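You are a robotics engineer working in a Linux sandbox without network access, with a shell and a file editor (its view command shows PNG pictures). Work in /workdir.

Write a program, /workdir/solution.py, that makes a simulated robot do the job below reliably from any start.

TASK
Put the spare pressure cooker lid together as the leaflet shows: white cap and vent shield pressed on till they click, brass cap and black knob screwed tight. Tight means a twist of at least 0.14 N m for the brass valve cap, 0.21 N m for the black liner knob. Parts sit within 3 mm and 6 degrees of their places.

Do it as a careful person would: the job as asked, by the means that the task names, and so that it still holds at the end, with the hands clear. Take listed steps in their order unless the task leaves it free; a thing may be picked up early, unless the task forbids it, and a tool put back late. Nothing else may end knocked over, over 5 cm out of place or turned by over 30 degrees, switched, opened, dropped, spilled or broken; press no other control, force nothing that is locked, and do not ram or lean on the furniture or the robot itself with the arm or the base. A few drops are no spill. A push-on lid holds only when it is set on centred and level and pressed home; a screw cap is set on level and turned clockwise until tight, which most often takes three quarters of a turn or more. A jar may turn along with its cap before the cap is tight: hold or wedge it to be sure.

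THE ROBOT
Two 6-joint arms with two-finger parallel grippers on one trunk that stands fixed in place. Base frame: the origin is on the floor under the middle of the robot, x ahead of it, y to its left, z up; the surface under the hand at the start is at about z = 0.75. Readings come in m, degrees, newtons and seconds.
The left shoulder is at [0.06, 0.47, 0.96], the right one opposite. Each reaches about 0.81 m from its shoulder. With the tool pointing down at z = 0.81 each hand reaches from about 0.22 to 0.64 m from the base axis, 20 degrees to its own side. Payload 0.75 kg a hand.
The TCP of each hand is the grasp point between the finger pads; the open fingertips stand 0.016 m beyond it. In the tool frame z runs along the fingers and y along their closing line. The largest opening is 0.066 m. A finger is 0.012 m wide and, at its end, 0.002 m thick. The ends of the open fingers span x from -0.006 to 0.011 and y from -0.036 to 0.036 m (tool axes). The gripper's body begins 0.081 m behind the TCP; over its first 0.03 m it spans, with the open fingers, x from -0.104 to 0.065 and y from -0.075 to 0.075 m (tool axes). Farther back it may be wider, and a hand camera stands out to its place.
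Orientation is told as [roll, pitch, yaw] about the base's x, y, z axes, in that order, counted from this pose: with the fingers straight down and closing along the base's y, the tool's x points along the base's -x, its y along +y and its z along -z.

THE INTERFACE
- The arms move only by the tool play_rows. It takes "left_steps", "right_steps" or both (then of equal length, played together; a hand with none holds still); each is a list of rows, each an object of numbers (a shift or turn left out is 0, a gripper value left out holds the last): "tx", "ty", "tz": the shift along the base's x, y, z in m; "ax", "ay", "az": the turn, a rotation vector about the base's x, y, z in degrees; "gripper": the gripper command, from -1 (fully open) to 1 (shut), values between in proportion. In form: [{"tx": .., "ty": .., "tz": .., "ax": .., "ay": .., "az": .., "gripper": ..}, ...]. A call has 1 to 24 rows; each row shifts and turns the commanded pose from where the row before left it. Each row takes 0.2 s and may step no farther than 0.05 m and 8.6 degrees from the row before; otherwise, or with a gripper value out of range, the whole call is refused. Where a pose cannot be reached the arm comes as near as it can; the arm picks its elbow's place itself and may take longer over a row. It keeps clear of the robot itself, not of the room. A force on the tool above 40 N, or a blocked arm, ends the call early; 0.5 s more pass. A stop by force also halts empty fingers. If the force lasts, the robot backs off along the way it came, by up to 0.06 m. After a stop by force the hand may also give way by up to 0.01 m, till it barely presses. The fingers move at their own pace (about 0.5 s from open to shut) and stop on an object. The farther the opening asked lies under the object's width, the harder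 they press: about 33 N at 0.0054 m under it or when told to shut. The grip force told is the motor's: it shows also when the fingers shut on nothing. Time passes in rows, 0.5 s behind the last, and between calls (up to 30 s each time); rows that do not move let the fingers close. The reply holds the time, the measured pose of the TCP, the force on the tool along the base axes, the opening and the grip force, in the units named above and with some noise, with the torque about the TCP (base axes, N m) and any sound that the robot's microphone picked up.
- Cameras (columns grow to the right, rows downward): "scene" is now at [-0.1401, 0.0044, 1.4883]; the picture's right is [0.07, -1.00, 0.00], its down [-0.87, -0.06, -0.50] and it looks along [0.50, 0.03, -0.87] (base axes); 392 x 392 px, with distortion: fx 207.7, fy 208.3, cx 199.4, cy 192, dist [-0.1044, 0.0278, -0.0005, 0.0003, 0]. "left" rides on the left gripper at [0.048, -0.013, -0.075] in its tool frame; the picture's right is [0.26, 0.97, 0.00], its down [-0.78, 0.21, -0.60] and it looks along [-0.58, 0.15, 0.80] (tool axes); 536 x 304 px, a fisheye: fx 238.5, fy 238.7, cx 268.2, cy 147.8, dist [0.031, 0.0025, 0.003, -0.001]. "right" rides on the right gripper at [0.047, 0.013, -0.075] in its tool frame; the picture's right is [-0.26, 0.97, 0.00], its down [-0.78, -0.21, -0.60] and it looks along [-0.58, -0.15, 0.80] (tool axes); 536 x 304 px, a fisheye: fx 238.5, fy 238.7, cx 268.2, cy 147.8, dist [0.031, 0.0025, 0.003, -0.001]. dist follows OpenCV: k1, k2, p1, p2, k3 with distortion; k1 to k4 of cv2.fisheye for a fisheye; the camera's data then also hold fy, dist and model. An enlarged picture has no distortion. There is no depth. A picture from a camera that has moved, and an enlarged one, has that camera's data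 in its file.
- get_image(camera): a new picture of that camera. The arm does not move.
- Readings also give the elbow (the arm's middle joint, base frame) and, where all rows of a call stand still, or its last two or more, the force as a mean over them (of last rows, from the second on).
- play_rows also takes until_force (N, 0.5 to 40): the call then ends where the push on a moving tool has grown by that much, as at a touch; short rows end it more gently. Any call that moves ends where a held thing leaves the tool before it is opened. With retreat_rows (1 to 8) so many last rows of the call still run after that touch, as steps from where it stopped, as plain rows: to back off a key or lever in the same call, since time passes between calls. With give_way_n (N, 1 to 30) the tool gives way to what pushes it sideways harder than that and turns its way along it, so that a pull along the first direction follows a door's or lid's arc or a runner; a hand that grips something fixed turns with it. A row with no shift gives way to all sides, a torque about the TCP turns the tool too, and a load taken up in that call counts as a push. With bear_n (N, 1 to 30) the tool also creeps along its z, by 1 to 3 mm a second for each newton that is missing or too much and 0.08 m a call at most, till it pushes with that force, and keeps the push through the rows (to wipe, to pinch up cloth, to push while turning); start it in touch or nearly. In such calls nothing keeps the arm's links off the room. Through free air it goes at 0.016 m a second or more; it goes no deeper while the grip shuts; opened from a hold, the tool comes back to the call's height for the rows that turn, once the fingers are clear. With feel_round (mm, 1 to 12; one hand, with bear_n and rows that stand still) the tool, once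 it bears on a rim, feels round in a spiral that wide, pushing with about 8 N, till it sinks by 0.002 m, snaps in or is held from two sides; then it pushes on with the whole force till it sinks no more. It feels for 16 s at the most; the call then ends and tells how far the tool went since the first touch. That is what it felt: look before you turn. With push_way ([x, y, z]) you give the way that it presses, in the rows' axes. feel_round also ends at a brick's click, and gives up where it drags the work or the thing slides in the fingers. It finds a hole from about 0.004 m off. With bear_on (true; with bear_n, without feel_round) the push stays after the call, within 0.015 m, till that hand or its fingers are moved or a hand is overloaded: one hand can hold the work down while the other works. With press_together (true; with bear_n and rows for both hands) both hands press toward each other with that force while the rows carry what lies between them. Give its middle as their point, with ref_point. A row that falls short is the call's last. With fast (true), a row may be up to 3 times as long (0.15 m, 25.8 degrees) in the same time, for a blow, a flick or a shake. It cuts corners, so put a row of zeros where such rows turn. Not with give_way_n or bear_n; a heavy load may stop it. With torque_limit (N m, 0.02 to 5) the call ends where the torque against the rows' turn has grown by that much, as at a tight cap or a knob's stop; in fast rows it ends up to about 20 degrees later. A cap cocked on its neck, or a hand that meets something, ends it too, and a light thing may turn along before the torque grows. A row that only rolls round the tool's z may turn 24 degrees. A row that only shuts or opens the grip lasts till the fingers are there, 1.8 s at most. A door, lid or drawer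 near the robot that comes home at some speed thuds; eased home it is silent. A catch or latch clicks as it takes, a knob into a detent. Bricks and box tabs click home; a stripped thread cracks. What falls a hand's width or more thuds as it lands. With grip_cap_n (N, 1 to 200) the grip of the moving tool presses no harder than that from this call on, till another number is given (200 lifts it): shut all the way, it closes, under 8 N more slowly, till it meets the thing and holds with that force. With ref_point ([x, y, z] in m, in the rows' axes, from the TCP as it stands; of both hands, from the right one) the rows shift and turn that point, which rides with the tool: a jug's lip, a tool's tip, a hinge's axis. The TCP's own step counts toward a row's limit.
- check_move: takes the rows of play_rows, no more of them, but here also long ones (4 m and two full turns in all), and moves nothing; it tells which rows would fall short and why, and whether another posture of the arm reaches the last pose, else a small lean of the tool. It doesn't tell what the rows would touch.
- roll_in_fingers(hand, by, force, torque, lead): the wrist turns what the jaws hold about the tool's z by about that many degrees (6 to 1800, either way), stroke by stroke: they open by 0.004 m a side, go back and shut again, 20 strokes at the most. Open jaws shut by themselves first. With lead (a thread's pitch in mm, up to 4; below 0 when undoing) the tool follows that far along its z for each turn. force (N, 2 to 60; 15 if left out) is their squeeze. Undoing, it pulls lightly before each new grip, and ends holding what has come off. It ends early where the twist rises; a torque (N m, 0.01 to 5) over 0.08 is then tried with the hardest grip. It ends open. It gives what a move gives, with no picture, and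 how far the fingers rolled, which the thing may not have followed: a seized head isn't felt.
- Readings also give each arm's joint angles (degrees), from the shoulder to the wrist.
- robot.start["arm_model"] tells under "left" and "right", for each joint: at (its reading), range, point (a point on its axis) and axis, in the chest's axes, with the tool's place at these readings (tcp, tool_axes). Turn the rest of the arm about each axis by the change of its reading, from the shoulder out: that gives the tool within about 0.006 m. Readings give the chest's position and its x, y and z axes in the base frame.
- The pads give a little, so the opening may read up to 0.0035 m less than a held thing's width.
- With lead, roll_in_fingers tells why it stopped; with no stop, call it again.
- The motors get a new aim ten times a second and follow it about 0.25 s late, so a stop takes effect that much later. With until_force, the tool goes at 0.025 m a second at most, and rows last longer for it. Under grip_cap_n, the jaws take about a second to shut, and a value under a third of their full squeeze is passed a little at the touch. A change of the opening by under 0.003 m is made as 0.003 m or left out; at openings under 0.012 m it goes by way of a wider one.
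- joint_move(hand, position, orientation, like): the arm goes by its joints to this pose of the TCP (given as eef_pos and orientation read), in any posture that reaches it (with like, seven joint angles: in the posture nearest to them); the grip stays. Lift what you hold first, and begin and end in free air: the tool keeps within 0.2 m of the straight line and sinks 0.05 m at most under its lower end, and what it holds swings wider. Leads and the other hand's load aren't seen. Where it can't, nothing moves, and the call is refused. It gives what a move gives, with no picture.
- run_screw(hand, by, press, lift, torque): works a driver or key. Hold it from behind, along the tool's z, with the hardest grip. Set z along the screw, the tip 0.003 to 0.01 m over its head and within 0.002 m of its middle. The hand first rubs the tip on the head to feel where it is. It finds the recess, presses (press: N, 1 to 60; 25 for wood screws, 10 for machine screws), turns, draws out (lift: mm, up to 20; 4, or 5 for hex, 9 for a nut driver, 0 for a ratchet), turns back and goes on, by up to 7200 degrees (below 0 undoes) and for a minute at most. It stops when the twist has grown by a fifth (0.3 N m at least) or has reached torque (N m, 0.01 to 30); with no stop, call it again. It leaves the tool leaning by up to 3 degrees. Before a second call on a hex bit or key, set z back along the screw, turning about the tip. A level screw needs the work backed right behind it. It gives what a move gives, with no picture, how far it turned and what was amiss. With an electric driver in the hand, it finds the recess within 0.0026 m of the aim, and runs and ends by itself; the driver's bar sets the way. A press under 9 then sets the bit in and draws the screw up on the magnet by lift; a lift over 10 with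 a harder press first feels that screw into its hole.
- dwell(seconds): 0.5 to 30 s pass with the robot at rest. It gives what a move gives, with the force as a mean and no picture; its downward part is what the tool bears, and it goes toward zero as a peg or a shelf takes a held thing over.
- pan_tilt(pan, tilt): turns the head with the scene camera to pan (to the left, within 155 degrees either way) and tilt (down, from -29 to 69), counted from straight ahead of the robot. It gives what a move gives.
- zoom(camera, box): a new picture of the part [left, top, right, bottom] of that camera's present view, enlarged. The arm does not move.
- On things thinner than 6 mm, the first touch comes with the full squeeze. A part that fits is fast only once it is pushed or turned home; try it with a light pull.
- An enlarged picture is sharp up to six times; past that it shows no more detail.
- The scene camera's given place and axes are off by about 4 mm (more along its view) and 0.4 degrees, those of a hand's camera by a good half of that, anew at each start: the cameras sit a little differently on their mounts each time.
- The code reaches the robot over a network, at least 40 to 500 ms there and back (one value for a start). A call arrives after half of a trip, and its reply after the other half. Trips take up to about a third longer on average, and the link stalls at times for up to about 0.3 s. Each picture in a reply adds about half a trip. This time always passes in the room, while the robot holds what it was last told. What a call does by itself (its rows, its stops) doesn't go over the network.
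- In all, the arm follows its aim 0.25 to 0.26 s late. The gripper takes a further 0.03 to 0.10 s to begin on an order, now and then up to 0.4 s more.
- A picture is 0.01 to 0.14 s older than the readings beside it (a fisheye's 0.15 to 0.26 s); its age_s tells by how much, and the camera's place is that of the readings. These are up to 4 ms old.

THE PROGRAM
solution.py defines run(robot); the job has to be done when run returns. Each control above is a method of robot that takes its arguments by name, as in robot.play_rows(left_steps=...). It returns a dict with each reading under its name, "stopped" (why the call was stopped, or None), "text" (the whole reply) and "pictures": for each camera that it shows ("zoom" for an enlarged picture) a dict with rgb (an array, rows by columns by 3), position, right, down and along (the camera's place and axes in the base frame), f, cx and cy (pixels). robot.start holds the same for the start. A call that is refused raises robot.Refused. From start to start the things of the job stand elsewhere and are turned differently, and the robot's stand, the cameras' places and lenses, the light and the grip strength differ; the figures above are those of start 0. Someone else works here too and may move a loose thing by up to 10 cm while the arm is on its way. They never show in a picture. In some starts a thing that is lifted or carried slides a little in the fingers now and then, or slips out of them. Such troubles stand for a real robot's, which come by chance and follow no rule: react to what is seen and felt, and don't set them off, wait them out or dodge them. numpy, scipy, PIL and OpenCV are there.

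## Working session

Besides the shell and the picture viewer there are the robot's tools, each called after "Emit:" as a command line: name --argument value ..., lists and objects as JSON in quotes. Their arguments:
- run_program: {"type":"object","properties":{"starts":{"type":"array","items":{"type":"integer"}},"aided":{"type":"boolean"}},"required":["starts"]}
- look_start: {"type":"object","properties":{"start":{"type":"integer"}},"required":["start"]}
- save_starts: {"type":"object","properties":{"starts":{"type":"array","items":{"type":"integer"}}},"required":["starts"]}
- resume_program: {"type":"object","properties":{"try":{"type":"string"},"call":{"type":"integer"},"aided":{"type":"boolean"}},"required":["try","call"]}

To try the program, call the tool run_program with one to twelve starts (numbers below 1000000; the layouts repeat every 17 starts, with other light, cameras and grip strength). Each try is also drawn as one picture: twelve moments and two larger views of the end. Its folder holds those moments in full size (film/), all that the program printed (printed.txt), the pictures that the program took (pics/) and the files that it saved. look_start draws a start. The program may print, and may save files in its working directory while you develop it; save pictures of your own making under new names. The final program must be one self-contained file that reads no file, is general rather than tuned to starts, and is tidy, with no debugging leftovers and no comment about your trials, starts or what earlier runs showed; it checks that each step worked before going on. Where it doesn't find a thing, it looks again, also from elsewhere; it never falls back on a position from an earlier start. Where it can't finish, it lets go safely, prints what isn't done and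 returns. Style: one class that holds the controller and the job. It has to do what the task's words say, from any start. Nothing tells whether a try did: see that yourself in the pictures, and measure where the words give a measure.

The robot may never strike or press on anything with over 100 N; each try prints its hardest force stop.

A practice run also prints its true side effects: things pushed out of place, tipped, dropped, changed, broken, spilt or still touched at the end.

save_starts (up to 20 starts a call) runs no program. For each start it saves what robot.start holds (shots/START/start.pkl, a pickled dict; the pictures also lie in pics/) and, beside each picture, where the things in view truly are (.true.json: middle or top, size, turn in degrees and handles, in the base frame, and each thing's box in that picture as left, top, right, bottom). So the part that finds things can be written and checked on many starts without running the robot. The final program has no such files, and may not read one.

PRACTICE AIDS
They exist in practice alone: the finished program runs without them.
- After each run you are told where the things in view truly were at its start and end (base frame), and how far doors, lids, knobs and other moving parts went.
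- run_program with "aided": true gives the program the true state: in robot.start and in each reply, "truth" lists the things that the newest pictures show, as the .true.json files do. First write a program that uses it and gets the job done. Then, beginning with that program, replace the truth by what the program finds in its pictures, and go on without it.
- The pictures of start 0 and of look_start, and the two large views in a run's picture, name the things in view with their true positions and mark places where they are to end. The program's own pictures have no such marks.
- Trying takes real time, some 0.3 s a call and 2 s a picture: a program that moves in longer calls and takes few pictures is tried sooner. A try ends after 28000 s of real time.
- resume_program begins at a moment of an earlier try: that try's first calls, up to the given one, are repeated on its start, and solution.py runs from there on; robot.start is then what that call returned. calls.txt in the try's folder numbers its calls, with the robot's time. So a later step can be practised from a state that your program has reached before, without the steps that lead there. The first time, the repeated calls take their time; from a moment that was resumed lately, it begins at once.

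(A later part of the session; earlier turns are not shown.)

```bash
cd /workdir && cat src/c_world.py src/c_zplan.py
```

```text
# The gripper, in its tool frame; a finger's y is counted outward from its pad.

FULL_OPENING = 65.9
PAD = np.array([2.8, 0.0, 12.0])
FINGER_TIP = np.array([[7.8, 0, 16], [7.8, 1.6, 16], [-2.2, 0, 16], [-2.2, 1.6, 16]])
FINGER_ROOT = np.array([[17.2, 4.3, -32], [17.2, 23.3, -32], [-18.3, 4.3, -32], [-18.3, 23.3, -32]])
FINGER_CARRIER = np.array([[x, y, z] for x in (-20, 27) for y in (-2, 30) for z in (-45, -60)], float)
GRIPPER_BODY = np.array([[x, y, z] for z, half, count in ((-81, 75, 11), (-145, 30, 3))
                         for x in np.linspace(-104, 65, 13) for y in np.linspace(-half, half, count)])


def both_fingers(points, opening):
    return [(points + (0, opening / 2, 0)) * (1, side, 1) for side in (1, -1)]


def finger_edges(opening):
    """Points and tangents along the edges that outline the fingertips for the hand's camera."""
    share = np.linspace(0.12, 0.88, 14)[:, None]
    lines = [(FINGER_TIP[0], FINGER_TIP[2] - FINGER_TIP[0])]
    lines += [(FINGER_TIP[k], 0.3 * (FINGER_ROOT[k] - FINGER_TIP[k])) for k in (1, 2)]
    points = np.vstack([start + share * way for start, way in lines])
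    tangents = np.vstack([unit(way) + 0 * share for _, way in lines])
    return np.vstack(both_fingers(points, opening)), np.vstack(both_fingers(tangents, 0))


def finger_cloud(opening, shares):
    """Points on cuts through both fingers, at shares of the way from tip to root."""
    cuts = [FINGER_TIP + share * (FINGER_ROOT - FINGER_TIP) for share in shares]
    points = np.vstack([np.linspace(cut[k], cut[k + 2], 4) for cut in cuts for k in (0, 1)])
    return np.vstack(both_fingers(points, opening))


def fingertips(opening):
    return finger_cloud(opening, (0, 0.1, 0.2, 0.32, 0.45))


def behind_fingertips(opening):
    return np.vstack([finger_cloud(opening, (0.6, 0.8, 1)), *both_fingers(FINGER_CARRIER, opening), GRIPPER_BODY])


# The things of the job. The lid's frame lies in the middle of its floor, a part's in the middle of its underside.

TABLE, BOARD_TOP, LID_FLOOR, PLATE_TOP = 750.0, 762.0, 796.0, 809.0
BOARD_HALF = np.array([170.0, 420.0, 0.0])
BOARD_CORNERS = BOARD_HALF * [(1, 1, 0), (-1, 1, 0), (-1, -1, 0), (1, -1, 0)]
BOARD_SOCKETS = [body([(0, 0, 0), (9.5, 0, 0), (9.5, 12, 0), (0, 12, 0)], (-123, y, 0)) for y in (-165, 165)]
VALVE_SEAT, FLOAT_SEAT, VENT_PIPE = np.array([[-52, 0, 0], [30, -46, 0], [32, 44, 0]], float)
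LID_BULK = [body([(0, -8, 0), (107, -8, 0), (107, 0, 0), (0, 0, 0)]),
            body([(112, -8, 0), (117, -8, 0), (117, 13, 0), (112, 13, 0)])]
LID_FITTINGS = [
    body([(0, 0, 0), (12, 0, WALL), (12, 10, RIM), (3.95, 10, WALL), (3.95, 36.3, BROW), (3.15, 37.1, RIM), (0, 37.1, 0)]),
    body([(5.25, 0, 0), (9, 0, WALL), (9, 14, RIM), (6.25, 14, RIM), (5.25, 13, 0)], VALVE_SEAT),
    body([(4.1, 0, 0), (9, 0, WALL), (9, 14, RIM), (5.1, 14, RIM), (4.1, 13, 0)], FLOAT_SEAT),
    body([(1.75, 0, 0), (8.5, 0, WALL), (8.5, 14, BROW), (7.05, 16, RIM), (1.75, 16, RIM)], VENT_PIPE)]
LID_WALLS = [body([(89.3, 0, 0), (92.25, 0, 0), (92.25, 8.5, RIM), (89.3, 8.5, RIM)]),
             body([(107.4, -5, 0), (112, -5, 0), (112, 13, RIM), (107.4, 13, RIM)])]


def thing(name, colour, shape, holes=(), **more):
    """A thing with the points of its hull and of its skin; T is where it was last seen."""
    hull, skin = surface(shape, None), surface(shape, 0.8)
    for r, at in holes:
        skin = skin[norm((skin - at)[:, :2], axis=1) > r - 0.1]
    return SimpleNamespace(name=name, colour=colour, shape=shape, hull=hull, skin=skin, T=None,
                           radius=hull[:, 0].max(), height=hull[:, 2].max(), middle=UP * hull[:, 2].max() / 2, **more)


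LID = thing('lid', 'grey', LID_FITTINGS + LID_WALLS)
LID_SKIN = surface(LID.shape + LID_BULK, 0.8)


def part(name, colour, profile, place, entry, grip, width, holes=(), clear=0.0, rest=0.0, fixing=None, pitch=0.0, torque=0.0):
    """A part goes to a place in the lid's frame and is gripped at a point of its own, where it has a width.

    Over its place, it is clear of everything at one height, enters its seat at the next, and is set down at the last.
    """
    shape = [body(profile)] + [body([(r, 0, 0), (r + 0.3, 0, 0), (r + 0.3, 3, 0), (r, 3, RIM)], at) for r, at in holes]
    return thing(name, colour, shape, holes, place=np.array(place, float), clear=max(clear, entry), entry=entry, rest=rest,
                 grip=np.array(grip, float), width=width, keyed=bool(holes), large=profile[1][0] > 50, fixing=fixing,
                 pitch=pitch, torque=torque, turned=0.0, fastened=False, fitted=False, leads=[], failed_grasps=[])


def leaflet_parts():
    return [
        part('red float', 'red',
             [(0, 0, 0), (4, 0, WALL | BROW), (4, 10.2, 0), (6.2, 10.2, WALL | BROW), (6.2, 22.4, BROW), (5.1, 24, RIM),
              (0, 24, 0)],
             FLOAT_SEAT + 3.3 * UP, 10.7, (0, 0, 18.5), 12.4),
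        part('white cap', 'grey',
             [(7.6, 0, RIM), (10.25, 0, RIM | WALL), (10.25, 13, RIM), (8, 15, RIM), (0, 15, 0), (0, 11, 0), (6.5, 11, 0),
              (6.5, 1, RIM)],
             FLOAT_SEAT + 19.5 * UP, 8, (0, 0, 7.8), 20.5, rest=1.5, fixing='press'),
        part('plunger', 'brass',
             [(0, 0, 0), (3.6, 0, RIM), (5, 1.7, WALL | BROW), (5, 25, RIM), (4.05, 26, RIM), (0, 26, 0)],
             VALVE_SEAT + 2 * UP, 12, (0, 0, 21.5), 10),
        part('brass cap', 'brass',
             [(10, 0, RIM), (13.5, 0, RIM | WALL), (13.5, 27, RIM), (7, 28.5, BROW), (0, 29, 0), (0, 24, 0), (9.4, 24, 0),
              (9.4, 1, 0)],
             VALVE_SEAT + 6 * UP, 8, (0, 0, 17), 27, clear=22, rest=4.5, fixing='screw', pitch=1.5, torque=0.14),
        part('vent shield', 'grey',
             [(10, 0, RIM), (13, 0, RIM | WALL), (13, 22, RIM), (10, 25, RIM), (0, 25, 0), (0, 16, 0), (9, 16, 0), (9, 1, RIM)],
             VENT_PIPE + 2.5 * UP, 13.5, (0, 0, 14), 26, rest=1.5, fixing='press'),
        part('sealing ring', 'blue',
             [(93.9, 0, RIM), (104.2, 0, RIM | WALL), (104.2, 17.5, RIM), (102.2, 20, RIM), (95, 20, RIM), (93.9, 16.1, RIM)],
             (0, 0, 2), 11, (0, 99, 15), 10.3, rest=3),
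        part('liner plate', 'grey',
             [(4.2, 0, 0), (84.6, 0, 0), (84.6, 3, RIM), (13.1, 3, WALL), (13.1, 18, RIM), (4.2, 18, RIM)],
             (0, 0, 10), 27, (0, 0, 11.5), 26.2, holes=[(14.8, VALVE_SEAT), (11.8, FLOAT_SEAT), (14.3, VENT_PIPE)]),
        part('black knob', 'black',
             [(4.9, 0, RIM), (16, 0, RIM | WALL), (16, 17, RIM), (12, 21, RIM), (0, 21, 0), (0, 15, 0), (4.3, 15, 0),
              (4.3, 1, 0)],
             (0, 0, 28), 9.6, (0, 0, 10.5), 32, rest=7, fixing='screw', pitch=1.25, torque=0.21)]


def board_edges():
    """Points and tangents along the board's top, and along the foot of its near side."""
    share = np.linspace(0.03, 0.97, 50)[:, None]
    lines = list(zip(BOARD_CORNERS, np.roll(BOARD_CORNERS, -1, 0) - BOARD_CORNERS))
    lines.append((lines[1][0] + (TABLE - BOARD_TOP) * UP, lines[1][1]))
    return np.vstack([start + share * way for start, way in lines]), np.vstack([unit(way) + 0 * share for _, way in lines])


def laid(thing, R, where, level):
    """The pose of a thing that rests on a level with its middle over a point."""
    middle = np.r_[where[:2], level - ((thing.hull - thing.middle) @ R[2]).min()]
    return pose(R, middle - R @ thing.middle)


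def attitudes(leans, headings):
    return [turn(2, heading) @ turn(1, angle * DEG) for angle in leans
            for heading in np.arange(headings if angle % 180 else 1) * 2 * np.pi / headings]


# Telling things apart

def colours(rgb):
    """Masks of the pixels of each colour."""
    r, g, b = np.moveaxis(rgb.astype(np.float32) + 4, -1, 0)
    masks = {'red': r > 2 * g, 'blue': (b > 1.45 * r) & (b > 1.05 * g), 'green': (g > 1.13 * r) & (g > 1.08 * b)}
    masks['brass'] = (b < 0.56 * g) & (r > 0.75 * g) & ~masks['red']
    masks['grey'] = masks['black'] = ~np.any(list(masks.values()), 0)
    return masks


def pixels_at(view, pixels):
    return view.rgb[tuple(pixels[shown(view, pixels)].astype(int).T[::-1])]


def tint(view, points):
    """The gains that make the colour at some points grey."""
    rgb = pixels_at(view, project(view, points)).astype(float) + 1
    return np.median(rgb.mean(1, keepdims=True) / rgb, axis=0) if len(rgb) else np.ones(3)


def colour_match(view, thing, T):
    """From 0 to 1, how well the colour inside the outline of a thing, and round it, suits the thing."""
    inside = project(view, apply(T, thing.skin[::len(thing.skin) // 500 + 1]))
    around = inside.mean(0) + unit(inside - inside.mean(0)) * 0.65 * np.ptp(inside, axis=0).max()
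    inside, around = pixels_at(view, inside), pixels_at(view, around)
    if min(len(inside), len(around)) < 20:
        return 0.0
    share = {colour: mask.mean() for colour, mask in colours(inside).items()}
    match = min(share[thing.colour] / 0.35, 1)
    if thing.colour in ('black', 'grey'):
        brightness = np.percentile(inside.mean(1), 80) / (np.median(around.mean(1)) + 1)
        match *= np.clip((1.4 - brightness) / 0.4 if thing.colour == 'black' else (brightness - 0.3) / 0.3, 0, 1)
        match *= np.clip(1.4 - 4 * (share['red'] + share['brass'] + share['blue']), 0, 1)
    return match


def rated(views, thing, T, spread, prior=None, windows=(5, 3, 2, 2)):
    """The fit of a thing, its score lowered where its colour is wrong or little of it shows."""
    fit = align(views, thing.shape, T, spread, thing.middle, prior, windows)
    fit.score *= colour_match(views[0], thing, fit.T) * min(fit.seen / 0.3, 1)
    return fit


def search(view, thing, starts, reach, spread, keep=4):
    """Slide a thing from each start by up to reach millimetres and fit the likeliest; the best fit comes first."""
    size = scale(view, apply(starts[0], thing.middle))
    coarse = shrunk(view, (90 if thing.radius > 50 else 36) / norm([thing.radius, thing.height / 2]) / size)
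    radius = int(reach * size * coarse.f / view.f) + 2
    slid = [slid_level(coarse, thing.shape, T, thing.middle, radius) for T in starts]
    slid = sorted(slid, key=lambda s: -s[0])[:3 * keep]
    slid = sorted(slid, key=lambda s: -s[0] * colour_match(coarse, thing, s[1]))[:keep]
    fits = [rated([coarse], thing, T, spread, windows=(4, 2.5, 2)) for _, T in slid]
    fine = shrunk(view, 5 / size)
    if fine.f > coarse.f:
        fits = [rated([fine], thing, fit.T, spread, T, (4, 2.5, 2)) for fit, (_, T) in zip(fits, slid)]
    return sorted(fits, key=lambda fit: -fit.score)


def spring_side(view, plunger, T):
    """Above zero where the fine dashes of the plunger's spring lie on the half that a pose takes for the upper one."""
    eye = apply(inv(T), view.T[:3, 3])
    a, z = np.meshgrid(np.arctan2(eye[1], eye[0]) + np.linspace(-0.9, 0.9, 60), np.arange(2.5, 23.55, 0.1))
    pixels = project(view, apply(T, np.dstack([plunger.radius * np.cos(a), plunger.radius * np.sin(a), z])))
    wall = sample(view.smooth, pixels)
    fine = cv2.GaussianBlur(wall, (0, 0), 1.5) - cv2.GaussianBlur(wall, (0, 0), 1.5, sigmaY=6)
    fine = (norm(fine, axis=2) * shown(view, pixels)) ** 2
    return np.log((fine[z > 14].mean() + 0.01) / (fine[z < 11].mean() + 0.01))


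def blobs(view, size):
    """Pixels round which edges run in all directions, as round a small thing, with their strength."""
    shows = (view.hidden == 0)[..., None]
    length = norm(np.dstack([view.gx, view.gy]), axis=2, keepdims=True)
    gx, gy = (g * shows * np.sqrt(length / (length + 6)) / (length + 1) for g in (view.gx, view.gy))
    xx, xy, yy = (cv2.GaussianBlur((a * b).sum(2), (0, 0), size) for a, b in ((gx, gx), (gx, gy), (gy, gy)))
    roundness = (xx + yy) / 2 - np.hypot((xx - yy) / 2, xy)
    peaks = (roundness == cv2.dilate(roundness, np.ones((int(2 * size),) * 2))) & (roundness > 0.08)
    return np.argwhere(peaks)[:, ::-1].astype(float), roundness[peaks]


# A map of heights, with a cell for each square millimetre

MAP_CORNER, MAP_SIZE = np.array([-100, -950]), (1200, 1900)


def cells(points):
    index = np.clip((points[..., :2] - MAP_CORNER + 0.5).astype(int), 0, np.array(MAP_SIZE) - 1)
    return index[..., 0], index[..., 1]


def workstation(board):
    """Heights of the table and the board, the leaflet behind it, the tray beside it and the robot's own base."""
    grid = np.dstack([*np.indices(MAP_SIZE), np.zeros(MAP_SIZE)]) + np.r_[MAP_CORNER, 0]
    x, y, _ = np.moveaxis(apply(inv(board), grid), -1, 0)
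    heights = np.where((np.abs(x) < BOARD_HALF[0]) & (np.abs(y) < BOARD_HALF[1]), BOARD_TOP, TABLE)
    heights = np.where((x > 182) & (np.abs(y) < 230), np.minimum(TABLE + 1.6 * (x - 182), 1010), heights)
    heights[(y > 545) | (grid[..., 0] < 190)] = 835
    return heaped(heights.astype(np.float32), apply(board, surface(BOARD_SOCKETS, 0.8)))


def heaped(heights, points):
    heights = heights.copy()
    np.maximum.at(heights, cells(points), points[:, 2].astype(np.float32))
    return heights


def widened(heights, margin):
    """Heights spread sideways by a margin, in the shape of an octagon."""
    heights = cv2.dilate(heights, np.ones((2 * int(0.42 * margin + 0.5) + 1,) * 2, np.uint8))
    return cv2.dilate(heights, cv2.getStructuringElement(cv2.MORPH_CROSS, (3, 3)), iterations=int(0.58 * margin + 0.5))


def headroom(heights, T, points):
    """How far the lowest of some points stays above the map, for each pose."""
    points = apply(T, points)
    return (points[..., 2] - heights[cells(points)]).min(-1)


LEANINGS = np.array(attitudes((0, 3, 7, 11, 15, 19, 24, 30), 16))


def at_rest(heights, thing, where):
    """The lowest pose in which a wide, flat thing can lie on a map with its middle over a point."""
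    poses = pose(LEANINGS, np.r_[where[:2], 0] - LEANINGS @ thing.middle)
    rises = -headroom(heights, poses, thing.skin[::53])
    return shift(z=rises.min()) @ poses[rises.argmin()]


# Choosing grasps

SPINS = np.arange(48) * 7.5 * DEG
LEAST_GAP = 2.8


def freedom(q):
    """How far, at the least, postures are from a joint's limit, the stretched arm and the straight wrist."""
    low, high = np.array([-150, -60, 33, -140, 20, -160]) * DEG, np.array([150, 65, 140, 140, 118, 160]) * DEG
    return np.minimum(q - low, high - q).min(-1)


def awkwardness(hand, tools):
    """The cost of the postures for tool poses; infinite where the hand cannot be there and a little above."""
    q = joints(hand, tools)
    room = np.minimum(freedom(q), freedom(joints(hand, shift(z=30) @ tools)))
    cost = 1.5 * np.clip(1 - room / (30 * DEG), 0, 1) ** 2 + 0.06 * (q[..., 3] ** 2 + q[..., 5] ** 2)
    return np.where(room > 1 * DEG, cost, np.inf)


def crampedness(maps, tools, opening):
    """The cost of tool poses for coming close to things; infinite where the gripper would touch."""
    tips, rest = fingertips(opening), behind_fingertips(opening)
    room = headroom(maps[9], tools, rest)
    cost = 0.5 * (headroom(maps[4], tools, tips) < 0.5) + np.clip(1 - room / 25, 0, 1)
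    return np.where((headroom(maps[1], tools, tips) > 0.5) & (room > 3), cost, np.inf)


def holding_costs(maps, part, hand, tools):
    """The cost of tool poses at which a hand is to grip a part or let it go."""
    return awkwardness(hand, tools) + crampedness(maps, tools, part.width + 2 * LEAST_GAP)


def grasps(part):
    """The pitches of the kinds of grasp, and the tool's poses in the part's frame by kind and by spin."""
    pitch = (np.arange(-50, 51, 5) if part.large else np.arange(-140, 141, 5)) * DEG
    R = tool_axes(0, pitch)
    if part.grip[1]:
        R, pitch = np.vstack([R, tool_axes(np.pi, pitch)]), np.r_[pitch, pitch]
    sin, cos = np.abs(np.sin(pitch)), np.abs(np.cos(pitch))
    # A thin part that lies flat is taken with the very tips, and one that stands on its head further from that end.
    short = np.maximum(4 * sin + 5 * cos + 1.4 - part.width / 2, 0) / np.maximum(sin, 0.6) * (sin > 0.6) * (not part.large)
    lower = max(part.grip[2] + 8 - part.height, 0) * (np.abs(pitch) > 100 * DEG)
    at = part.grip - lower[:, None] * UP - R @ PAD - short[:, None] * R[:, :, 2]
    return pitch, pose(turn(2, SPINS)) @ pose(R, at)[:, None]


def grasp_costs(maps, part, T):
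    """The cost of each grasp of a part at a pose, by hand, kind and spin."""
    tools = T @ grasps(part)[1]
    costs = np.full((2,) + tools.shape[:2], np.inf)
    sloping = np.abs(tools[..., 2, 1])
    usable = (tools[..., 2, 2] < -0.45) & (sloping < 0.4)
    for cost, hand in zip(costs, HANDS):
        cost[usable] = awkwardness(hand, tools[usable]) + 20 * sloping[usable] ** 2
    usable = np.isfinite(costs).any(0)
    if usable.any():
        costs[:, usable] += crampedness(maps, tools[usable], part.width + 2 * LEAST_GAP)
    return costs


def widest_opening(maps, part, tool):
    for gap in (8, 6, 4):
        if headroom(maps[4], tool, fingertips(part.width + 2 * gap)) > 0:
            return part.width + 2 * gap
    return part.width + 2 * LEAST_GAP


def backed_off(tool, distance):
    """The tool drawn back, midway between straight up and along its fingers."""
    return pose(p=unit(UP - tool[:3, 2]) * distance) @ tool


def squared_up(part, T):
    """The pose spun about the part's own axis till its x points down, and put exactly on the level it is near."""
    if not part.large and 10 * DEG < lean(T) < 170 * DEG:
        T = T @ pose(turn(2, np.arctan2(-T[2, 1], -T[2, 0])))
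    gaps = apply(T, part.hull)[:, 2].min() - np.array([TABLE, BOARD_TOP, LID_FLOOR])
    gap = gaps[np.abs(gaps).argmin()]
    return shift(z=-gap * (abs(gap) < 5)) @ T


def spun(T, axis, angles):
    """A pose turned anticlockwise about the z axis of another."""
    return axis @ pose(turn(2, angles)) @ inv(axis) @ T
```

```bash
cd /workdir && cat src/d_arm.py
```

```text
JOINT_STIFFNESS = np.array([43.0, 265.0, 227.0, 14.0, 52.0, 10.4])   # N m per radian, as it shows in a push
TRAVEL_ROOM = 20.0
STROKE = 118 * DEG
SNUG, WRIST_FRICTION = 0.12, 0.12   # N m
PARKED = {'left': np.array([20, -12, 95, 0, 85, 0]) * DEG, 'right': np.array([-20, -12, 95, 0, 85, 0]) * DEG}


def gravity_levers(hand, q):
    """For each joint, the lever in metres with which the weight of the hand turns it onward."""
    return -jacobian(hand, q, (0, 0, -110))[2] / 1000


def droop(hand, q):
    """How far each joint comes to rest beyond its aim under gravity."""
    return (np.array([0, 0.12, 0.25, 0, 0, 0]) + np.array([0, 2.15, 0.6, 2, 1.2, 0]) * gravity_levers(hand, q)) * DEG


def play(load):
    """How far each joint stays short of its aim by friction, given how far its load bends it."""
    return np.array([0.11, 0.08, 0.25, 0, 0, 0]) * DEG + np.array([0, 0.6, 0, 0, 0, 0]) * np.abs(load)


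def box_round(picture, points, least, most):
    """The square box of a distorted picture that holds points of its camera's frame."""
    slope = norm(points[:, :2], axis=1, keepdims=True) / np.maximum(points[:, 2:], 1)
    if picture.get('model') == 'fisheye':
        radius = np.arctan(slope) * (1 + picture['dist'][0] * np.arctan(slope) ** 2)
    else:
        radius = slope * (1 + picture['dist'][0] * slope ** 2 + picture['dist'][1] * slope ** 4)
    pixels = np.array([picture['cx'], picture['cy']]) + picture['f'] * radius * unit(points[:, :2])
    limit = np.array(picture['rgb'].shape[1::-1])
    low, high = np.clip(pixels.min(0), 0, limit), np.clip(pixels.max(0), 0, limit)
    size = int(np.clip((high - low).max(), least, min(most, limit.min())))
    corner = np.clip((low + high - size) / 2, 0, limit - size).astype(int)
    return [int(corner[0]), int(corner[1]), int(corner[0]) + size, int(corner[1]) + size]


def ball(centre, radius):
    return centre + radius * unit(np.array([(x, y, z) for x in (-1, 0, 1) for y in (-1, 0, 1) for z in (-1, 0, 1)]))


class LidAssembler:
    """Drives the two soft arms by what their cameras see and puts the lid together."""

    def __init__(self, robot):
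        self.robot = robot
        self.readings = dict(robot.start)
        self.lenses = dict(robot.start['pictures'])
        self.gains = dict.fromkeys(self.lenses, np.ones(3))
        self.clicked = False
        self.arms = {}
        for hand in HANDS:
            given = inv(self.read_pose(hand)) @ camera_pose(self.lenses[hand])
            self.arms[hand] = SimpleNamespace(
                aim=None, way=np.ones(6), bias=np.zeros((2, 6)), errors=np.zeros(9), given_mount=given, mount=given)
        self.scene_fix = np.eye(4)
        self.board = self.lid = self.lid_home = None
        self.lid_lost = False
        self.bad_stages = []
        self.parts = leaflet_parts()
        self.held = None
        self.bare_heights = np.full(MAP_SIZE, 850, np.float32)
        self.maps = {30: self.bare_heights}

    # Readings

    def call(self, control, **arguments):
        reply = getattr(self.robot, control)(**arguments)
        self.readings.update(reply)
        heard = ' '.join(line for line in reply['text'].lower().splitlines() if 'heard' in line)
        self.clicked |= 'snap' in heard or 'click' in heard
        return reply

    def read_pose(self, hand):
        R = Rotation.from_euler('xyz', self.readings[hand + '_orientation'], degrees=True).as_matrix()
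        return pose(R @ FINGERS_DOWN, 1000 * np.array(self.readings[hand + '_eef_pos']))

    def read_joints(self, hand):
        return joints(hand, self.read_pose(hand))

    def opening(self, hand):
        return 1000 * self.readings[hand + '_width']

    def reading_error(self, hand, q, errors=None):
        """What the joints truly stand beyond their readings: a fixed part and one that grows with their load."""
        errors = self.arms[hand].errors if errors is None else errors
        return errors[:6] + np.r_[0, errors[6:8], errors[8], errors[8], 0] * gravity_levers(hand, q)

    def true_pose(self, hand, q=None, errors=None):
        q = self.read_joints(hand) if q is None else q
        return forward(hand, q + self.reading_error(hand, q, errors))[0]

    def joints_for(self, hand, T):
        q = joints(hand, T)
        return q - self.reading_error(hand, q - self.reading_error(hand, q))

    # Motion

    def anchor(self, hand):
        """Set the commanded pose anew, so that it is known exactly and the hand rests where it is."""
        arm, q = self.arms[hand], self.read_joints(hand)
        arm.aim = q - droop(hand, q)
        T = forward(hand, arm.aim)[0]
        angles = Rotation.from_matrix(T[:3, :3] @ FINGERS_DOWN).as_euler('xyz', degrees=True)
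        self.call('joint_move', hand=hand, position=list(T[:3, 3] / 1000), orientation=list(angles),
                  like=list(self.readings[hand + '_joint angles']))
        arm.bias[:] = 0

    def play(self, hand, aims, shake=True, **limits):
        """Send the joints through a list of aims; true if a torque limit ended it.

        A last small roll to and fro frees the wrist from friction.
        """
        arm, steps = self.arms[hand], []
        T = forward(hand, arm.aim)[0]
        for aim in aims + ([aims[-1] + np.eye(6)[5] * 2 * DEG, aims[-1]] if shake else []) + [aims[-1]]:
            before, T = T, forward(hand, aim)[0]
            step = difference(T, before)
            count = int(max(norm(step[:3]) / 45, norm(step[3:]) / (8 * DEG))) + 1
            steps += [np.r_[step[:3] / 1000, step[3:] / DEG] / count] * count
        rows = [dict(zip(('tx', 'ty', 'tz', 'ax', 'ay', 'az'), map(float, step))) for step in steps]
        for first in range(0, len(rows), 24):
            stopped = self.call('play_rows', **{hand + '_steps': rows[first:first + 24]}, **limits)['stopped']
            if stopped:
                self.anchor(hand)
                if limits and 'torque' in stopped:
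                    return True
                raise RuntimeError(f'the {hand} arm was stopped: {stopped}')
        arm.aim = aims[-1]
        return False

    def aim_for(self, hand, q, force=(0, 0, 0), point=PAD):
        """The aim that brings the joints to q from the side they come from, pushing with a force in newtons."""
        arm = self.arms[hand]
        load = droop(hand, q) - jacobian(hand, q, point)[:3].T @ force / 1000 / JOINT_STIFFNESS
        return q - load + arm.way * play(load) + np.where(arm.way > 0, *arm.bias)

    def follow(self, hand, tools, push=0.0, **limits):
        """Go through a list of true poses, pushing down with a force in newtons."""
        arm, before, aims = self.arms[hand], self.read_joints(hand), []
        for q in (self.joints_for(hand, T) for T in tools):
            arm.way = np.where(np.abs(q - before) > 0.05 * DEG, np.sign(q - before), arm.way)
            aims.append(self.aim_for(hand, q, -push * UP))
            before = q
        return self.play(hand, aims, not push, **limits)

    def line(self, hand, T, pace=8.0):
        """Go straight to a true pose, by pace millimetres a row."""
        start = self.true_pose(hand)
        step = difference(T, start, PAD)
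        count = int(max(norm(step[:3]) / pace, norm(step[3:]) / (4 * DEG))) + 1
        self.follow(hand, [moved(start, step * (k + 1) / count, PAD) for k in range(count)])

    def travel(self, hand, goal):
        """Go to joint readings by a way on which the gripper and what it holds stay above everything."""
        cloud = [fingertips(self.opening(hand)), behind_fingertips(self.opening(hand))]
        if self.held and self.held.hand == hand:
            cloud.append(apply(inv(self.held.grasp), self.held.part.hull))
        start = self.read_joints(hand)
        count = int((np.abs(goal - start) / (np.array([3, 3.5, 4.5, 7, 7, 8]) * DEG)).max()) + 2
        tools = np.array([self.true_pose(hand, q) for q in np.linspace(start, goal, count)])
        rises = maximum_filter1d(np.maximum(TRAVEL_ROOM - headroom(self.maps[30], tools, np.vstack(cloud)), 0), 5)
        up, down = (np.linspace(0, rise, int(np.ceil(rise / 15)) + 1) for rise in rises[[0, -1]])
        path = [shift(z=z) @ tools[0] for z in up[1:]] + [shift(z=z) @ T for z, T in zip(rises, tools)]
        path += [shift(z=z) @ tools[-1] for z in np.r_[down, down[-1]][::-1]]
        self.follow(hand, path)

    def go(self, hand, T):
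        """Bring a hand to a true pose, with the other one out of its way."""
        self.park(HANDS[hand == 'left'])
        self.travel(hand, self.joints_for(hand, T))

    def nudge(self, hand, T, point=PAD, force=(0, 0, 0), learn=True):
        """One closed-loop step toward a true pose. Joints with play turn back only where it is worth it."""
        arm, q = self.arms[hand], self.read_joints(hand)
        weights = np.r_[1, 1, 0.6, np.full(3, 0.5 / DEG)]
        error = difference(T, self.true_pose(hand), point) * weights
        J = jacobian(hand, q + self.reading_error(hand, q), point) * weights[:, None]
        free = np.ones(6, bool)
        for _ in range(3):
            step = np.linalg.solve((J * free).T @ (J * free) + np.eye(6) * (0.1 / DEG) ** 2, (J * free).T @ error)
            free &= (step * arm.way > 0) | (np.abs(step) >= np.array([0.1, 0.2, 0.2, 0, 0, 0]) * DEG)
        step *= free
        arm.way = np.where(step != 0, np.sign(step), arm.way)
        self.play(hand, [self.aim_for(hand, q + step, force, point)])
        if learn:
            miss = 0.5 * (q + step - self.read_joints(hand))
            sides = np.array([arm.way > 0, arm.way < 0]) | (np.arange(6) > 2)
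            arm.bias = np.clip(arm.bias + sides * miss, -0.5 * DEG, 0.5 * DEG)
        return difference(T, self.true_pose(hand), point)

    def settle(self, hand, T, point=PAD, within=0.6):
        error = difference(T, self.true_pose(hand), point)
        for _ in range(8):
            if norm(error[:3] * (1, 1, 0.6)) < within and norm(error[3:]) < 1.5 * DEG:
                break
            error = self.nudge(hand, T, point)
        return error

    def fingers(self, hand, opening):
        self.call('play_rows', **{hand + '_steps': [{'gripper': float(np.clip(1 - 2 * opening / FULL_OPENING, -1, 1))}]})
        return self.opening(hand)

    def park(self, hand):
        if np.abs(self.read_joints(hand) - PARKED[hand]).max() > 5 * DEG:
            self.travel(hand, PARKED[hand])

    # Pictures

    def zoom(self, camera, T, points, least, most):
        """An enlarged, white-balanced picture of points from a camera at a pose; it carries the pose as it is read."""
        box = box_round(self.lenses[camera], apply(inv(T), points), least, most)
        picture = self.call('zoom', camera=camera, box=box)['pictures']['zoom']
        rgb = np.clip(picture['rgb'] * self.gains[camera], 0, 255).astype(np.uint8)
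        view = make_view(rgb, picture['f'], (picture['cx'], picture['cy']), camera_pose(picture))
        view.subject = points.mean(0)
        return view

    def hand_view(self, hand, points):
        """An enlarged picture of points from a hand's camera, with the fingers masked."""
        arm = self.arms[hand]
        view = self.zoom(hand, self.true_pose(hand) @ arm.mount, points, 90, 300)
        view.q = joints(hand, view.T @ inv(arm.given_mount))
        view.tool = self.true_pose(hand, view.q)
        view.T = view.tool @ arm.mount
        for piece in (np.vstack([FINGER_TIP, FINGER_ROOT]), np.vstack([FINGER_ROOT, FINGER_CARRIER])):
            for finger in both_fingers(piece, self.opening(hand)):
                hide(view, apply(view.tool, finger), 3)
        return view

    def scene_view(self, points, least=66, most=392):
        view = self.zoom('scene', self.scene_fix @ camera_pose(self.lenses['scene']), points, least, most)
        view.T = self.scene_fix @ view.T
        return view

    # Calibration

    def calibrate_mount(self, hand):
        """Find where the hand's camera truly sits from where it sees the open fingertips."""
        arm, edges = self.arms[hand], finger_edges(self.opening(hand))
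        view = self.hand_view(hand, apply(self.true_pose(hand), np.vstack([edges[0] + d for d in ball(0, 9)])))
        view.T, view.hidden = arm.mount, 0 * view.hidden
        look = unit(PAD - arm.mount[:3, 3])
        starts = [slid_round(view, edges, pose(p=look * depth), PAD, 45) for depth in np.arange(-12, 13, 1.5)]
        starts = [pose(p=apply(T, PAD) - PAD) for _, T in sorted(starts, key=lambda start: -start[0])[:3]]
        fit = max((align([view], edges, T, [6, 6, 6] + [0.1 * DEG] * 3, PAD) for T in starts), key=lambda f: f.score)
        if fit.score > 0.55:
            arm.mount = inv(fit.T) @ arm.mount
        return fit.score > 0.55

    def sighting_postures(self, hand, count):
        """Postures from which the hand sees the lid and which together tell most about the arm's errors."""
        random, mount = np.random.default_rng(0), self.arms[hand].mount
        bearing = np.arctan2(*(self.lid[:2, 3] - SHOULDER[hand][:2])[::-1])
        heading, tilt, roll, far = random.uniform((-2, -0.5, -0.5, 190), (2, 0.4, 0.5, 320), (20000, 4)).T
        R = tool_axes(bearing + heading, tilt) @ turn(0, roll)
        look = R @ mount[:3, :3] @ unit(np.array([0, -0.15, 1]))
        tools = pose(R, self.lid[:3, 3] - look * far[:, None] - R @ mount[:3, 3])
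        usable = np.flatnonzero((freedom(joints(hand, tools)) > 4 * DEG) & (look[:, 2] < -0.55))
        cloud = np.vstack([fingertips(FULL_OPENING), behind_fingertips(FULL_OPENING)])
        usable = usable[headroom(self.maps[30], tools[usable], cloud) > 45]
        found = []
        for k in sorted(usable, key=lambda k: max(look[k, 2], -0.7) + max(far[k], 270) / 600)[:600]:
            q = joints(hand, tools[k])
            J = jacobian(hand, q, apply(inv(tools[k]), self.lid[:3, 3])) / np.r_[np.ones(3), np.full(3, 0.5 * DEG)][:, None]
            found.append((q, np.c_[J, np.eye(6)[:, [0, 1, 5]]], look[k, 2]))
        chosen = [min(found, key=lambda f: f[2] + 0.2 * abs(f[0][5]))]
        while len(chosen) < count:
            known = sum(f[1].T @ f[1] for f in chosen) + np.eye(9) * 1e-3
            found = [f for f in found if norm(f[0] - chosen[-1][0]) > 30 * DEG] or found
            chosen.append(max(found, key=lambda f: np.linalg.slogdet(known + f[1].T @ f[1])[1]))
        route = [chosen.pop(0)[0]]
        while chosen:
            route.append(chosen.pop(int(np.argmin([norm(f[0] - route[-1]) for f in chosen])))[0])
        return route

    def lid_shape(self):
        return LID.shape + [b for part in self.parts if part.fitted for b in set_at(part.shape, part.place)]

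    def sight_lid(self, view, doubt):
        """The lid's pose as one picture shows it, given the angle by which the camera may be off."""
        shape, look = self.lid_shape(), self.lid[:3, 3] - view.T[:3, 3]
        small, spread = shrunk(view, 1.1 / scale(view, self.lid[:3, 3])), [30] * 3 + [5 * DEG] * 3
        grid = 2.5 * DEG * np.arange(-int(doubt / (2.5 * DEG)), int(doubt / (2.5 * DEG)) + 1)
        starts = [slid_round(small, shape, moved(self.lid, np.r_[look * far, unit(look) * roll]), (0, 0, 0),
                             int(2 * doubt * small.f) + 4) for roll in grid for far in grid]
        fits = [align([small], shape, T, spread, windows=(5, 3, 2)) for _, T in sorted(starts, key=lambda s: -s[0])[:3]]
        rough, fits = max(fits, key=lambda fit: fit.score).T, []
        for far in (0, -0.03, 0.03):   # the walls lie so close that one is easily taken for the next
            T = align([view], LID_FITTINGS, pose(p=look * far) @ rough, spread, windows=(5, 3, 2)).T
            for start in (T, pose(p=look * far) @ rough):
                fits.append(align([view], shape, start, spread, windows=(4, 3, 2, 2)))
        return max(fits, key=lambda fit: fit.score)

    def solve_calibration(self, sightings, first_guess):
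        """The joints' reading errors and the lid's place that explain all sightings of the lid."""
        usual = np.r_[np.zeros(6), 0.6, 0.8, 1.0] * DEG
        spread = np.r_[0.7, 0.7, 0.7, 2.5, 2.5, 3.5, 0.5, 0.8, 1.5] * DEG

        def lid_at(x):
            return pose(turn(2, x[20]), (x[18], x[19], LID_FLOOR))

        def misfit(x):
            errors = dict(zip(HANDS, (x[:9], x[9:18])))
            rows = [(errors[hand] - usual) / spread for hand in HANDS] + [(x[18:20] - first_guess[:2, 3]) / 6]
            for seen in sightings:
                off = difference(self.true_pose(seen.hand, seen.view.q, errors[seen.hand]) @ seen.T, lid_at(x))
                rows.append(off / np.r_[np.full(3, 0.8), np.full(3, 0.4 * DEG)] / (1 if seen.score > 0.48 else 4))
            return np.concatenate(rows)

        start = np.r_[self.arms['left'].errors, self.arms['right'].errors, self.lid[:2, 3], np.arctan2(self.lid[1, 0], self.lid[0, 0])]
        best = least_squares(misfit, start, loss='soft_l1', f_scale=2, x_scale=np.r_[spread, spread, 5, 5, DEG], max_nfev=15)
        self.arms['left'].errors, self.arms['right'].errors = best.x[:9], best.x[9:18]
        return lid_at(best.x)

    def calibrate(self):
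        """Let each hand look at the lid from several postures, to learn how its readings differ from the truth."""
        sightings, first_guess = [], self.lid
        for hand, side in zip(HANDS, (1, -1)):
            for y in (150, 50, 250):
                self.go(hand, pose(tool_axes(-side * 60 * DEG, 0), (260, side * y, 900)))
                self.gains[hand] = np.ones(3)
                if self.calibrate_mount(hand):
                    break
            views = []
            for q in self.sighting_postures(hand, 7):
                self.go(hand, forward(hand, q)[0])
                view = self.hand_view(hand, apply(self.lid, ball(0, 150) * (1, 1, 0.2)))
                fit = self.sight_lid(view, (7.5 if not views else 3 if len(views) < 3 else 2) * DEG)
                if fit.score > 0.3:
                    views.append(view)
                    sightings.append(SimpleNamespace(hand=hand, view=view, score=fit.score, T=inv(view.tool) @ fit.T))
                    self.lid = self.solve_calibration(sightings, first_guess)
            if len(views) < 4:
                raise RuntimeError(f'the {hand} hand could not make out the lid')
            for seen in sightings[-len(views):]:   # an early fit may have caught the wrong edges
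                tool = self.true_pose(hand, seen.view.q)
                seen.view.T = tool @ self.arms[hand].mount
                fit = align([seen.view], self.lid_shape(), self.lid, [30] * 3 + [5 * DEG] * 3, windows=(5, 3, 2, 2))
                if fit.score > seen.score:
                    seen.score, seen.T = fit.score, inv(tool) @ fit.T
            self.lid = self.solve_calibration(sightings, first_guess)
            floor = apply(self.lid, [(r * np.cos(a), r * np.sin(a), 0) for r in (25, 80) for a in range(44)])
            self.gains[hand] = np.median([tint(view, floor) for view in views], 0)
        self.scene_fix, self.lid_home = pose(p=self.lid[:3, 3] - first_guess[:3, 3]), self.lid[:3, 3]
```

```bash
cd /workdir && cat src/e_find.py
```

```text
    # Finding things

    def loose_parts(self):
        return [part for part in self.parts if not part.fitted]

    def level_at(self, point):
        """The height of what a small thing at this place would rest on."""
        x, y, _ = apply(inv(self.board), point)
        if norm(point[:2] - self.lid[:2, 3]) < 100:
            return PLATE_TOP if any(part.keyed and part.fitted for part in self.parts) else LID_FLOOR
        return BOARD_TOP if abs(x) < BOARD_HALF[0] and abs(y) < BOARD_HALF[1] else TABLE

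    def find_board(self):
        field = np.array([[x, y, BOARD_TOP] for x in (200, 800) for y in (-720, 720)])
        self.gains['scene'] = tint(self.scene_view(field), [(x, y, TABLE) for x in (240, 280) for y in range(-300, 301, 20)])
        view = self.scene_view(field)
        green = cv2.morphologyEx(colours(view.rgb)['green'].astype(np.uint8), cv2.MORPH_OPEN, np.ones((2, 2)))
        _, labels, stats, _ = cv2.connectedComponentsWithStats(green)
        if len(stats) < 2:
            raise RuntimeError('the green board is not in sight')
        points = on_level(view, np.argwhere(labels == 1 + stats[1:, cv2.CC_STAT_AREA].argmax())[:, ::-1], BOARD_TOP)
        centre, sides, angle = cv2.minAreaRect(points[:, :2].astype(np.float32))
        yaw = wrap(2 * (angle * DEG + (sides[0] > sides[1]) * np.pi / 2)) / 2
        self.board = pose(turn(2, yaw), np.r_[centre, BOARD_TOP])
        view = self.overview()
        self.board = align([view], board_edges(), self.board, [20, 20, 0.01, 1e-4, 1e-4, 3 * DEG], windows=(8, 5, 3)).T
        return view

    def find_large(self, overview, thing, starts, reach, tilt):
        """Slide a large thing from each start and fit the likeliest in closer pictures; the best fit comes first."""
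        slid = [slid_level(overview, thing.shape, T, thing.middle, int(reach * scale(overview, T[:3, 3]))) for T in starts]
        slid = sorted(slid, key=lambda s: -s[0])[:40]
        fits, yaws = [], SPINS if len(thing.shape) > 1 else [0]
        for _, T in sorted(slid, key=lambda s: -s[0] * colour_match(overview, thing, s[1])):
            if len(fits) < 5 and all(norm(T[:3, 3] - fit.T[:3, 3]) > 30 and fit.score < 0.45 for fit in fits):
                view = self.scene_view(apply(T, thing.hull * (1.3, 1.3, 1)))
                fits.append(search(view, thing, T @ pose(turn(2, yaws)), 20, [20, 20, 2, tilt, tilt, 10 * DEG])[0])
        return sorted((fit for fit in fits if fit.score > 0.25), key=lambda fit: -fit.score)

    def find_level(self, overview, thing, level):
        """Search the board for a large thing that lies level at a known height."""
        places = apply(self.board, [(x, y, 0) for x in (-120, 0, 120) for y in np.arange(-420, 421, 120)])
        fits = self.find_large(overview, thing, [laid(thing, np.eye(3), at, level) for at in places], 75, 0.1 * DEG)[:1]
        for fit in fits:
            hide(overview, apply(fit.T, thing.hull))
            fit.T = laid(thing, fit.T[:3, :3], fit.T[:3, 3], level)
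        return fits

    def find_fallen(self, overview, part):
        """Search all round for a large part, which may lean on something."""
        self.map_heights(without=part)
        hide_skin(overview, apply(self.lid, LID.skin))
        places = apply(self.board, [(x, y, 0) for x in range(-300, 181, 30) for y in range(-540, 541, 30)])
        return self.find_large(overview, part, [at_rest(self.maps[1], part, at) for at in places], 18, 3 * DEG)

    def find_lid(self, overview):
        lid = SimpleNamespace(**{**vars(LID), 'shape': self.lid_shape()})
        fits = self.find_level(overview, lid, LID_FLOOR + LID.hull[:, 2].min())
        if not fits:
            raise RuntimeError('the lid is not in sight')
        self.lid, self.lid_lost = fits[0].T, False

    def overview(self):
        """A picture of the whole board, with the hands out of the way."""
        for hand in HANDS:
            self.park(hand)
        return self.scene_view(apply(self.board, BOARD_CORNERS * 1.2))

    def head_views(self):
        return [self.scene_view(apply(self.board, [(x, y, 0)]), 84) for x in (-220, 50) for y in (-420, -140, 140, 420)]

    def find_small(self, wanted, views):
        """Rate each small thing in some views as each wanted part, and keep the likeliest places as leads."""
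        spots = []
        for view in views:
            for b in BOARD_SOCKETS:
                hide(view, apply(self.board, surface([b], None)), 0)
            for b in self.lid_shape():
                if b.profile[:, 0].max() < 50:
                    hide(view, apply(self.lid, surface([b], None)), 1)
            for part in self.loose_parts():
                if part.T is not None and part.colour != 'blue':
                    hide(view, apply(part.T, part.hull), 0)
            for pixel, strength in zip(*blobs(view, 10 * scale(view, view.subject))):
                at = on_level(view, pixel, BOARD_TOP + 5)
                at = on_level(view, pixel, self.level_at(at) + 10)
                local = apply(inv(self.board), at)
                if in_picture(view, pixel, 15) and at[0] > 190 and local[0] < 165 and -620 < local[1] < 550:
                    spots.append((np.abs(pixel - len(view.rgb) / 2).max(), at, view))
        distinct = []
        for _, at, view in sorted(spots, key=lambda spot: spot[0]):
            if all(norm(at - other) > 12 for other, _ in distinct):
                distinct.append((at, view))
        for part in sorted(wanted, key=lambda part: (part.colour == 'grey', -part.radius)):
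            leads = []
            for at, view in distinct:
                starts = [laid(part, R, at, self.level_at(at)) for R in attitudes((0, 90, 180), 10)]
                leads.append((search(view, part, starts, 22, [10, 10, 1.5, 8 * DEG, 8 * DEG, 15 * DEG])[0], view))
            part.leads = [fit for fit, _ in sorted(leads, key=lambda lead: -lead[0].score) if fit.score > 0.1]
            for view in views if part.leads else ():
                hide(view, apply(part.leads[0].T, part.hull), 0)

    def place_of(self, part):
        return self.lid @ pose(p=part.place) if part.fitted else part.T

    def map_heights(self, without=None):
        """Draw the maps of heights anew, each widened by its margin, leaving out one part."""
        points = [apply(self.lid, LID_SKIN)] + [apply(squared_up(part, self.place_of(part)), part.skin)
                                                for part in self.parts if part is not without and part.T is not None]
        heights = heaped(self.bare_heights, np.vstack(points))
        self.maps = {margin: widened(heights, margin) for margin in (1, 4, 9)}
        self.maps[30] = np.maximum(widened(self.maps[9], 21), BOARD_TOP + 30)

    def look_at(self, point, back, others=()):
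        """Bring a hand's camera to see a point that far beyond its pads, from another side than in other views."""
        R = tool_axes(*np.meshgrid(SPINS[::2], np.arange(-10, 41, 10) * DEG)).reshape(-1, 3, 3)
        tools, costs = pose(R, point - R @ (PAD + back * UP)), []
        sight_line = np.linspace(PAD + back * UP, self.arms['left'].mount[:3, 3], 20)[4:]
        cloud = np.vstack([fingertips(FULL_OPENING), behind_fingertips(FULL_OPENING)])
        for hand in HANDS:
            eyes = unit(apply(tools, self.arms[hand].mount[:3, 3]) - point)
            costs.append(awkwardness(hand, tools) + 3 * (np.arccos(eyes[:, 2]) - 40 * DEG) ** 2
                         + 0.002 * norm(self.true_pose(hand)[:3, 3] - point)
                         + 5 * (headroom(self.maps[9], tools, sight_line) < 0)
                         + np.where(headroom(self.maps[30], tools, cloud) > 0, 0, 2)
                         + np.where(headroom(self.maps[9], tools, cloud) > 8, 0, np.inf)
                         + sum(4 * np.maximum(eyes @ unit(view.T[:3, 3] - point) - 0.6, 0) for view in others))
        if not np.isfinite(np.min(costs)):
            return self.look_at(point, back + 30, others) if back < 250 else None
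        side, k = np.unravel_index(np.argmin(costs), (2, len(tools)))
        self.go(HANDS[side], tools[k])
        return HANDS[side]

    def refit_board(self, view, part):
        """Shift the board to where a close picture of a small part shows its edge."""
        hide(view, apply(part.T, part.hull), 4)
        pixels = np.argwhere(view.hidden[::6, ::6] == 0)[:, ::-1] * 6
        pixels = pixels[norm(on_level(view, pixels, BOARD_TOP) - part.T[:3, 3], axis=1) < 55]
        green = colours(view.rgb[pixels[:, 1], pixels[:, 0]])['green']
        local = np.array([apply(inv(self.board), on_level(view, pixels, z))[:, :2] for z in (TABLE, BOARD_TOP)])
        step = min(((x, y) for x in range(-12, 13) for y in range(-12, 13)), key=lambda step: 4 * norm(step) + (
            (np.abs(local - step) < BOARD_HALF[:2]).all(2).any(0) != green).sum())
        if any(step):
            self.board = self.board @ shift(*step)
            self.bare_heights = workstation(self.board)

    def likely_poses(self, part, centre):
        """The ways in which a part may lie near a point."""
        if not part.large:
            levels = {self.level_at(at) for at in ball(centre, 18)}
            return [laid(part, R, centre, level) for level in levels
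                    for R in attitudes((0, 90, 180), 18) + attitudes((28, 152), 8)]
        self.map_heights(without=part)
        poses = [laid(part, np.eye(3), centre, self.level_at(centre))]
        for T in (at_rest(self.maps[1], part, at) for at in ball(centre, 15)[1::3]):
            if all(norm(T[:3, 2] - other[:3, 2]) > 0.04 or abs(T[2, 3] - other[2, 3]) > 4 for other in poses):
                poses.append(T)
        self.map_heights()
        return [T @ pose(turn(2, yaw)) for T in poses for yaw in (SPINS if part.keyed else [0])]

    def inspect(self, part, lead):
        """Look closely for a part near a pose, from more sides if it is unclear; true if it is there."""
        centre, views, found = apply(lead, part.middle), [], []
        while len(views) < 3:
            hand = self.look_at(centre, 110 if part.large else 55, views)
            if hand is None:
                return False
            view = self.hand_view(hand, ball(centre, part.radius + 32))
            views.append(view)
            tilt = 3 * DEG if part.large else 6 * DEG
            fits = search(view, part, self.likely_poses(part, centre), 22, [20, 20, 4, tilt, tilt, 10 * DEG], 6)
            fits += [rated([shrunk(view, 5 / scale(view, centre))], part, T, [4, 4, 3, tilt, tilt, 5 * DEG], windows=(9, 6, 4, 2, 2))
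                     for T in found]
            best = max(fits, key=lambda fit: fit.score)
            rival = max([fit.score for fit in fits if fit.T[:3, 2] @ best.T[:3, 2] < 0.9], default=0)
            if part.name == 'plunger':
                rival = max([fit.score for fit in fits if abs(fit.T[:3, 2] @ best.T[:3, 2]) < 0.9], default=0)
            agreed = any(abs(T[:3, 2] @ best.T[:3, 2]) > 0.95 if part.name == 'plunger' else T[:3, 2] @ best.T[:3, 2] > 0.95
                         for T in found)
            if best.score > (0.42 if agreed else max(0.58, rival + 0.08)):
                part.T = best.T
                if part.name == 'plunger' and spring_side(view, part, best.T) < 0:
                    part.T = best.T @ pose(turn(0, np.pi), 2 * part.middle)
                if not part.large:
                    self.refit_board(view, part)
                return True
            if best.score < 0.25:
                return False
            found.append(best.T)
            centre = apply(best.T, part.middle)
        return False

    def follow_leads(self, part, leads):
        """Inspect some poses in turn; true if the part is at one of them."""
        part.leads, tried = [], []
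        for lead in leads:
            if all(norm(apply(lead, part.middle) - other) > 20 for other in tried):
                tried.append(apply(lead, part.middle))
                self.map_heights()
                if self.inspect(part, lead):
                    return True
        part.T = None
        return False

    def sweep(self, part, start):
        """Search outward from a point with the hands' cameras; true if the part is found."""
        unseen = apply(self.board, [(x, y, 0) for x in range(-340, 161, 25) for y in range(-600, 551, 25)])
        for _ in range(24):
            at = unseen[norm(unseen - start, axis=1).argmin()]
            unseen = unseen[norm(unseen - at, axis=1) > (90 if part.large else 30)]
            if part.large:
                found = self.follow_leads(part, [laid(part, np.eye(3), at, self.level_at(at))])
            else:
                hand = self.look_at(at, 150)
                if hand:
                    view = self.hand_view(hand, ball(at, 170))
                    unseen = unseen[~shown(view, project(view, unseen))]
                    self.find_small([part], [view])
                found = self.follow_leads(part, [fit.T for fit in part.leads[:2] if fit.score > 0.3])
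            if found or not len(unseen):
                return found
        return False

    def locate(self, part, sweep=True):
        """Find a part with a hand's camera: where it was last seen, where the head finds a lead, or else anywhere."""
        last_seen = self.lid[:3, 3] if part.T is None else part.T[:3, 3]
        if self.follow_leads(part, [part.T] * (part.T is not None) + [fit.T for fit in part.leads[:3]]):
            return True
        for _ in range(2):
            overview = self.overview()
            if part.large:
                part.leads = self.find_fallen(overview, part)
            else:
                self.find_small([part], self.head_views())
            if self.follow_leads(part, [fit.T for fit in part.leads[:3]]):
                return True
        if sweep and not self.sweep(part, last_seen):
            raise RuntimeError(f'the {part.name} is not to be found')

    def survey(self, pan, tilt):
        """Find the board, the lid and all parts from a pose of the head, and calibrate the arms on the way."""
        for hand in HANDS:
            self.anchor(hand)
            self.park(hand)
        self.call('pan_tilt', pan=pan, tilt=tilt)
        self.lenses['scene'], self.scene_fix = self.call('get_image', camera='scene')['pictures']['scene'], np.eye(4)
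        overview = self.find_board()
        ring, plate = (part for part in self.parts if part.large)
        ring.leads = self.find_level(overview, ring, BOARD_TOP)
        self.find_lid(overview)
        plate.leads = self.find_level(overview, plate, BOARD_TOP)
        for part in self.parts:
            part.T = part.leads[0].T if part.large and part.leads else None
        small = [part for part in self.parts if not part.large]
        self.find_small(small, self.head_views())
        self.bare_heights = workstation(self.board)
        self.map_heights()
        self.calibrate()
        self.board = self.scene_fix @ self.board
        self.bare_heights = workstation(self.board)
        for part in self.parts:
            for fit in part.leads:
                fit.T = self.scene_fix @ fit.T
            part.T = part.leads[0].T if part.leads else None
        for part in sorted(small, key=lambda part: 0 if part.T is None else part.T[1, 3]):
            self.locate(part, sweep=False)
```

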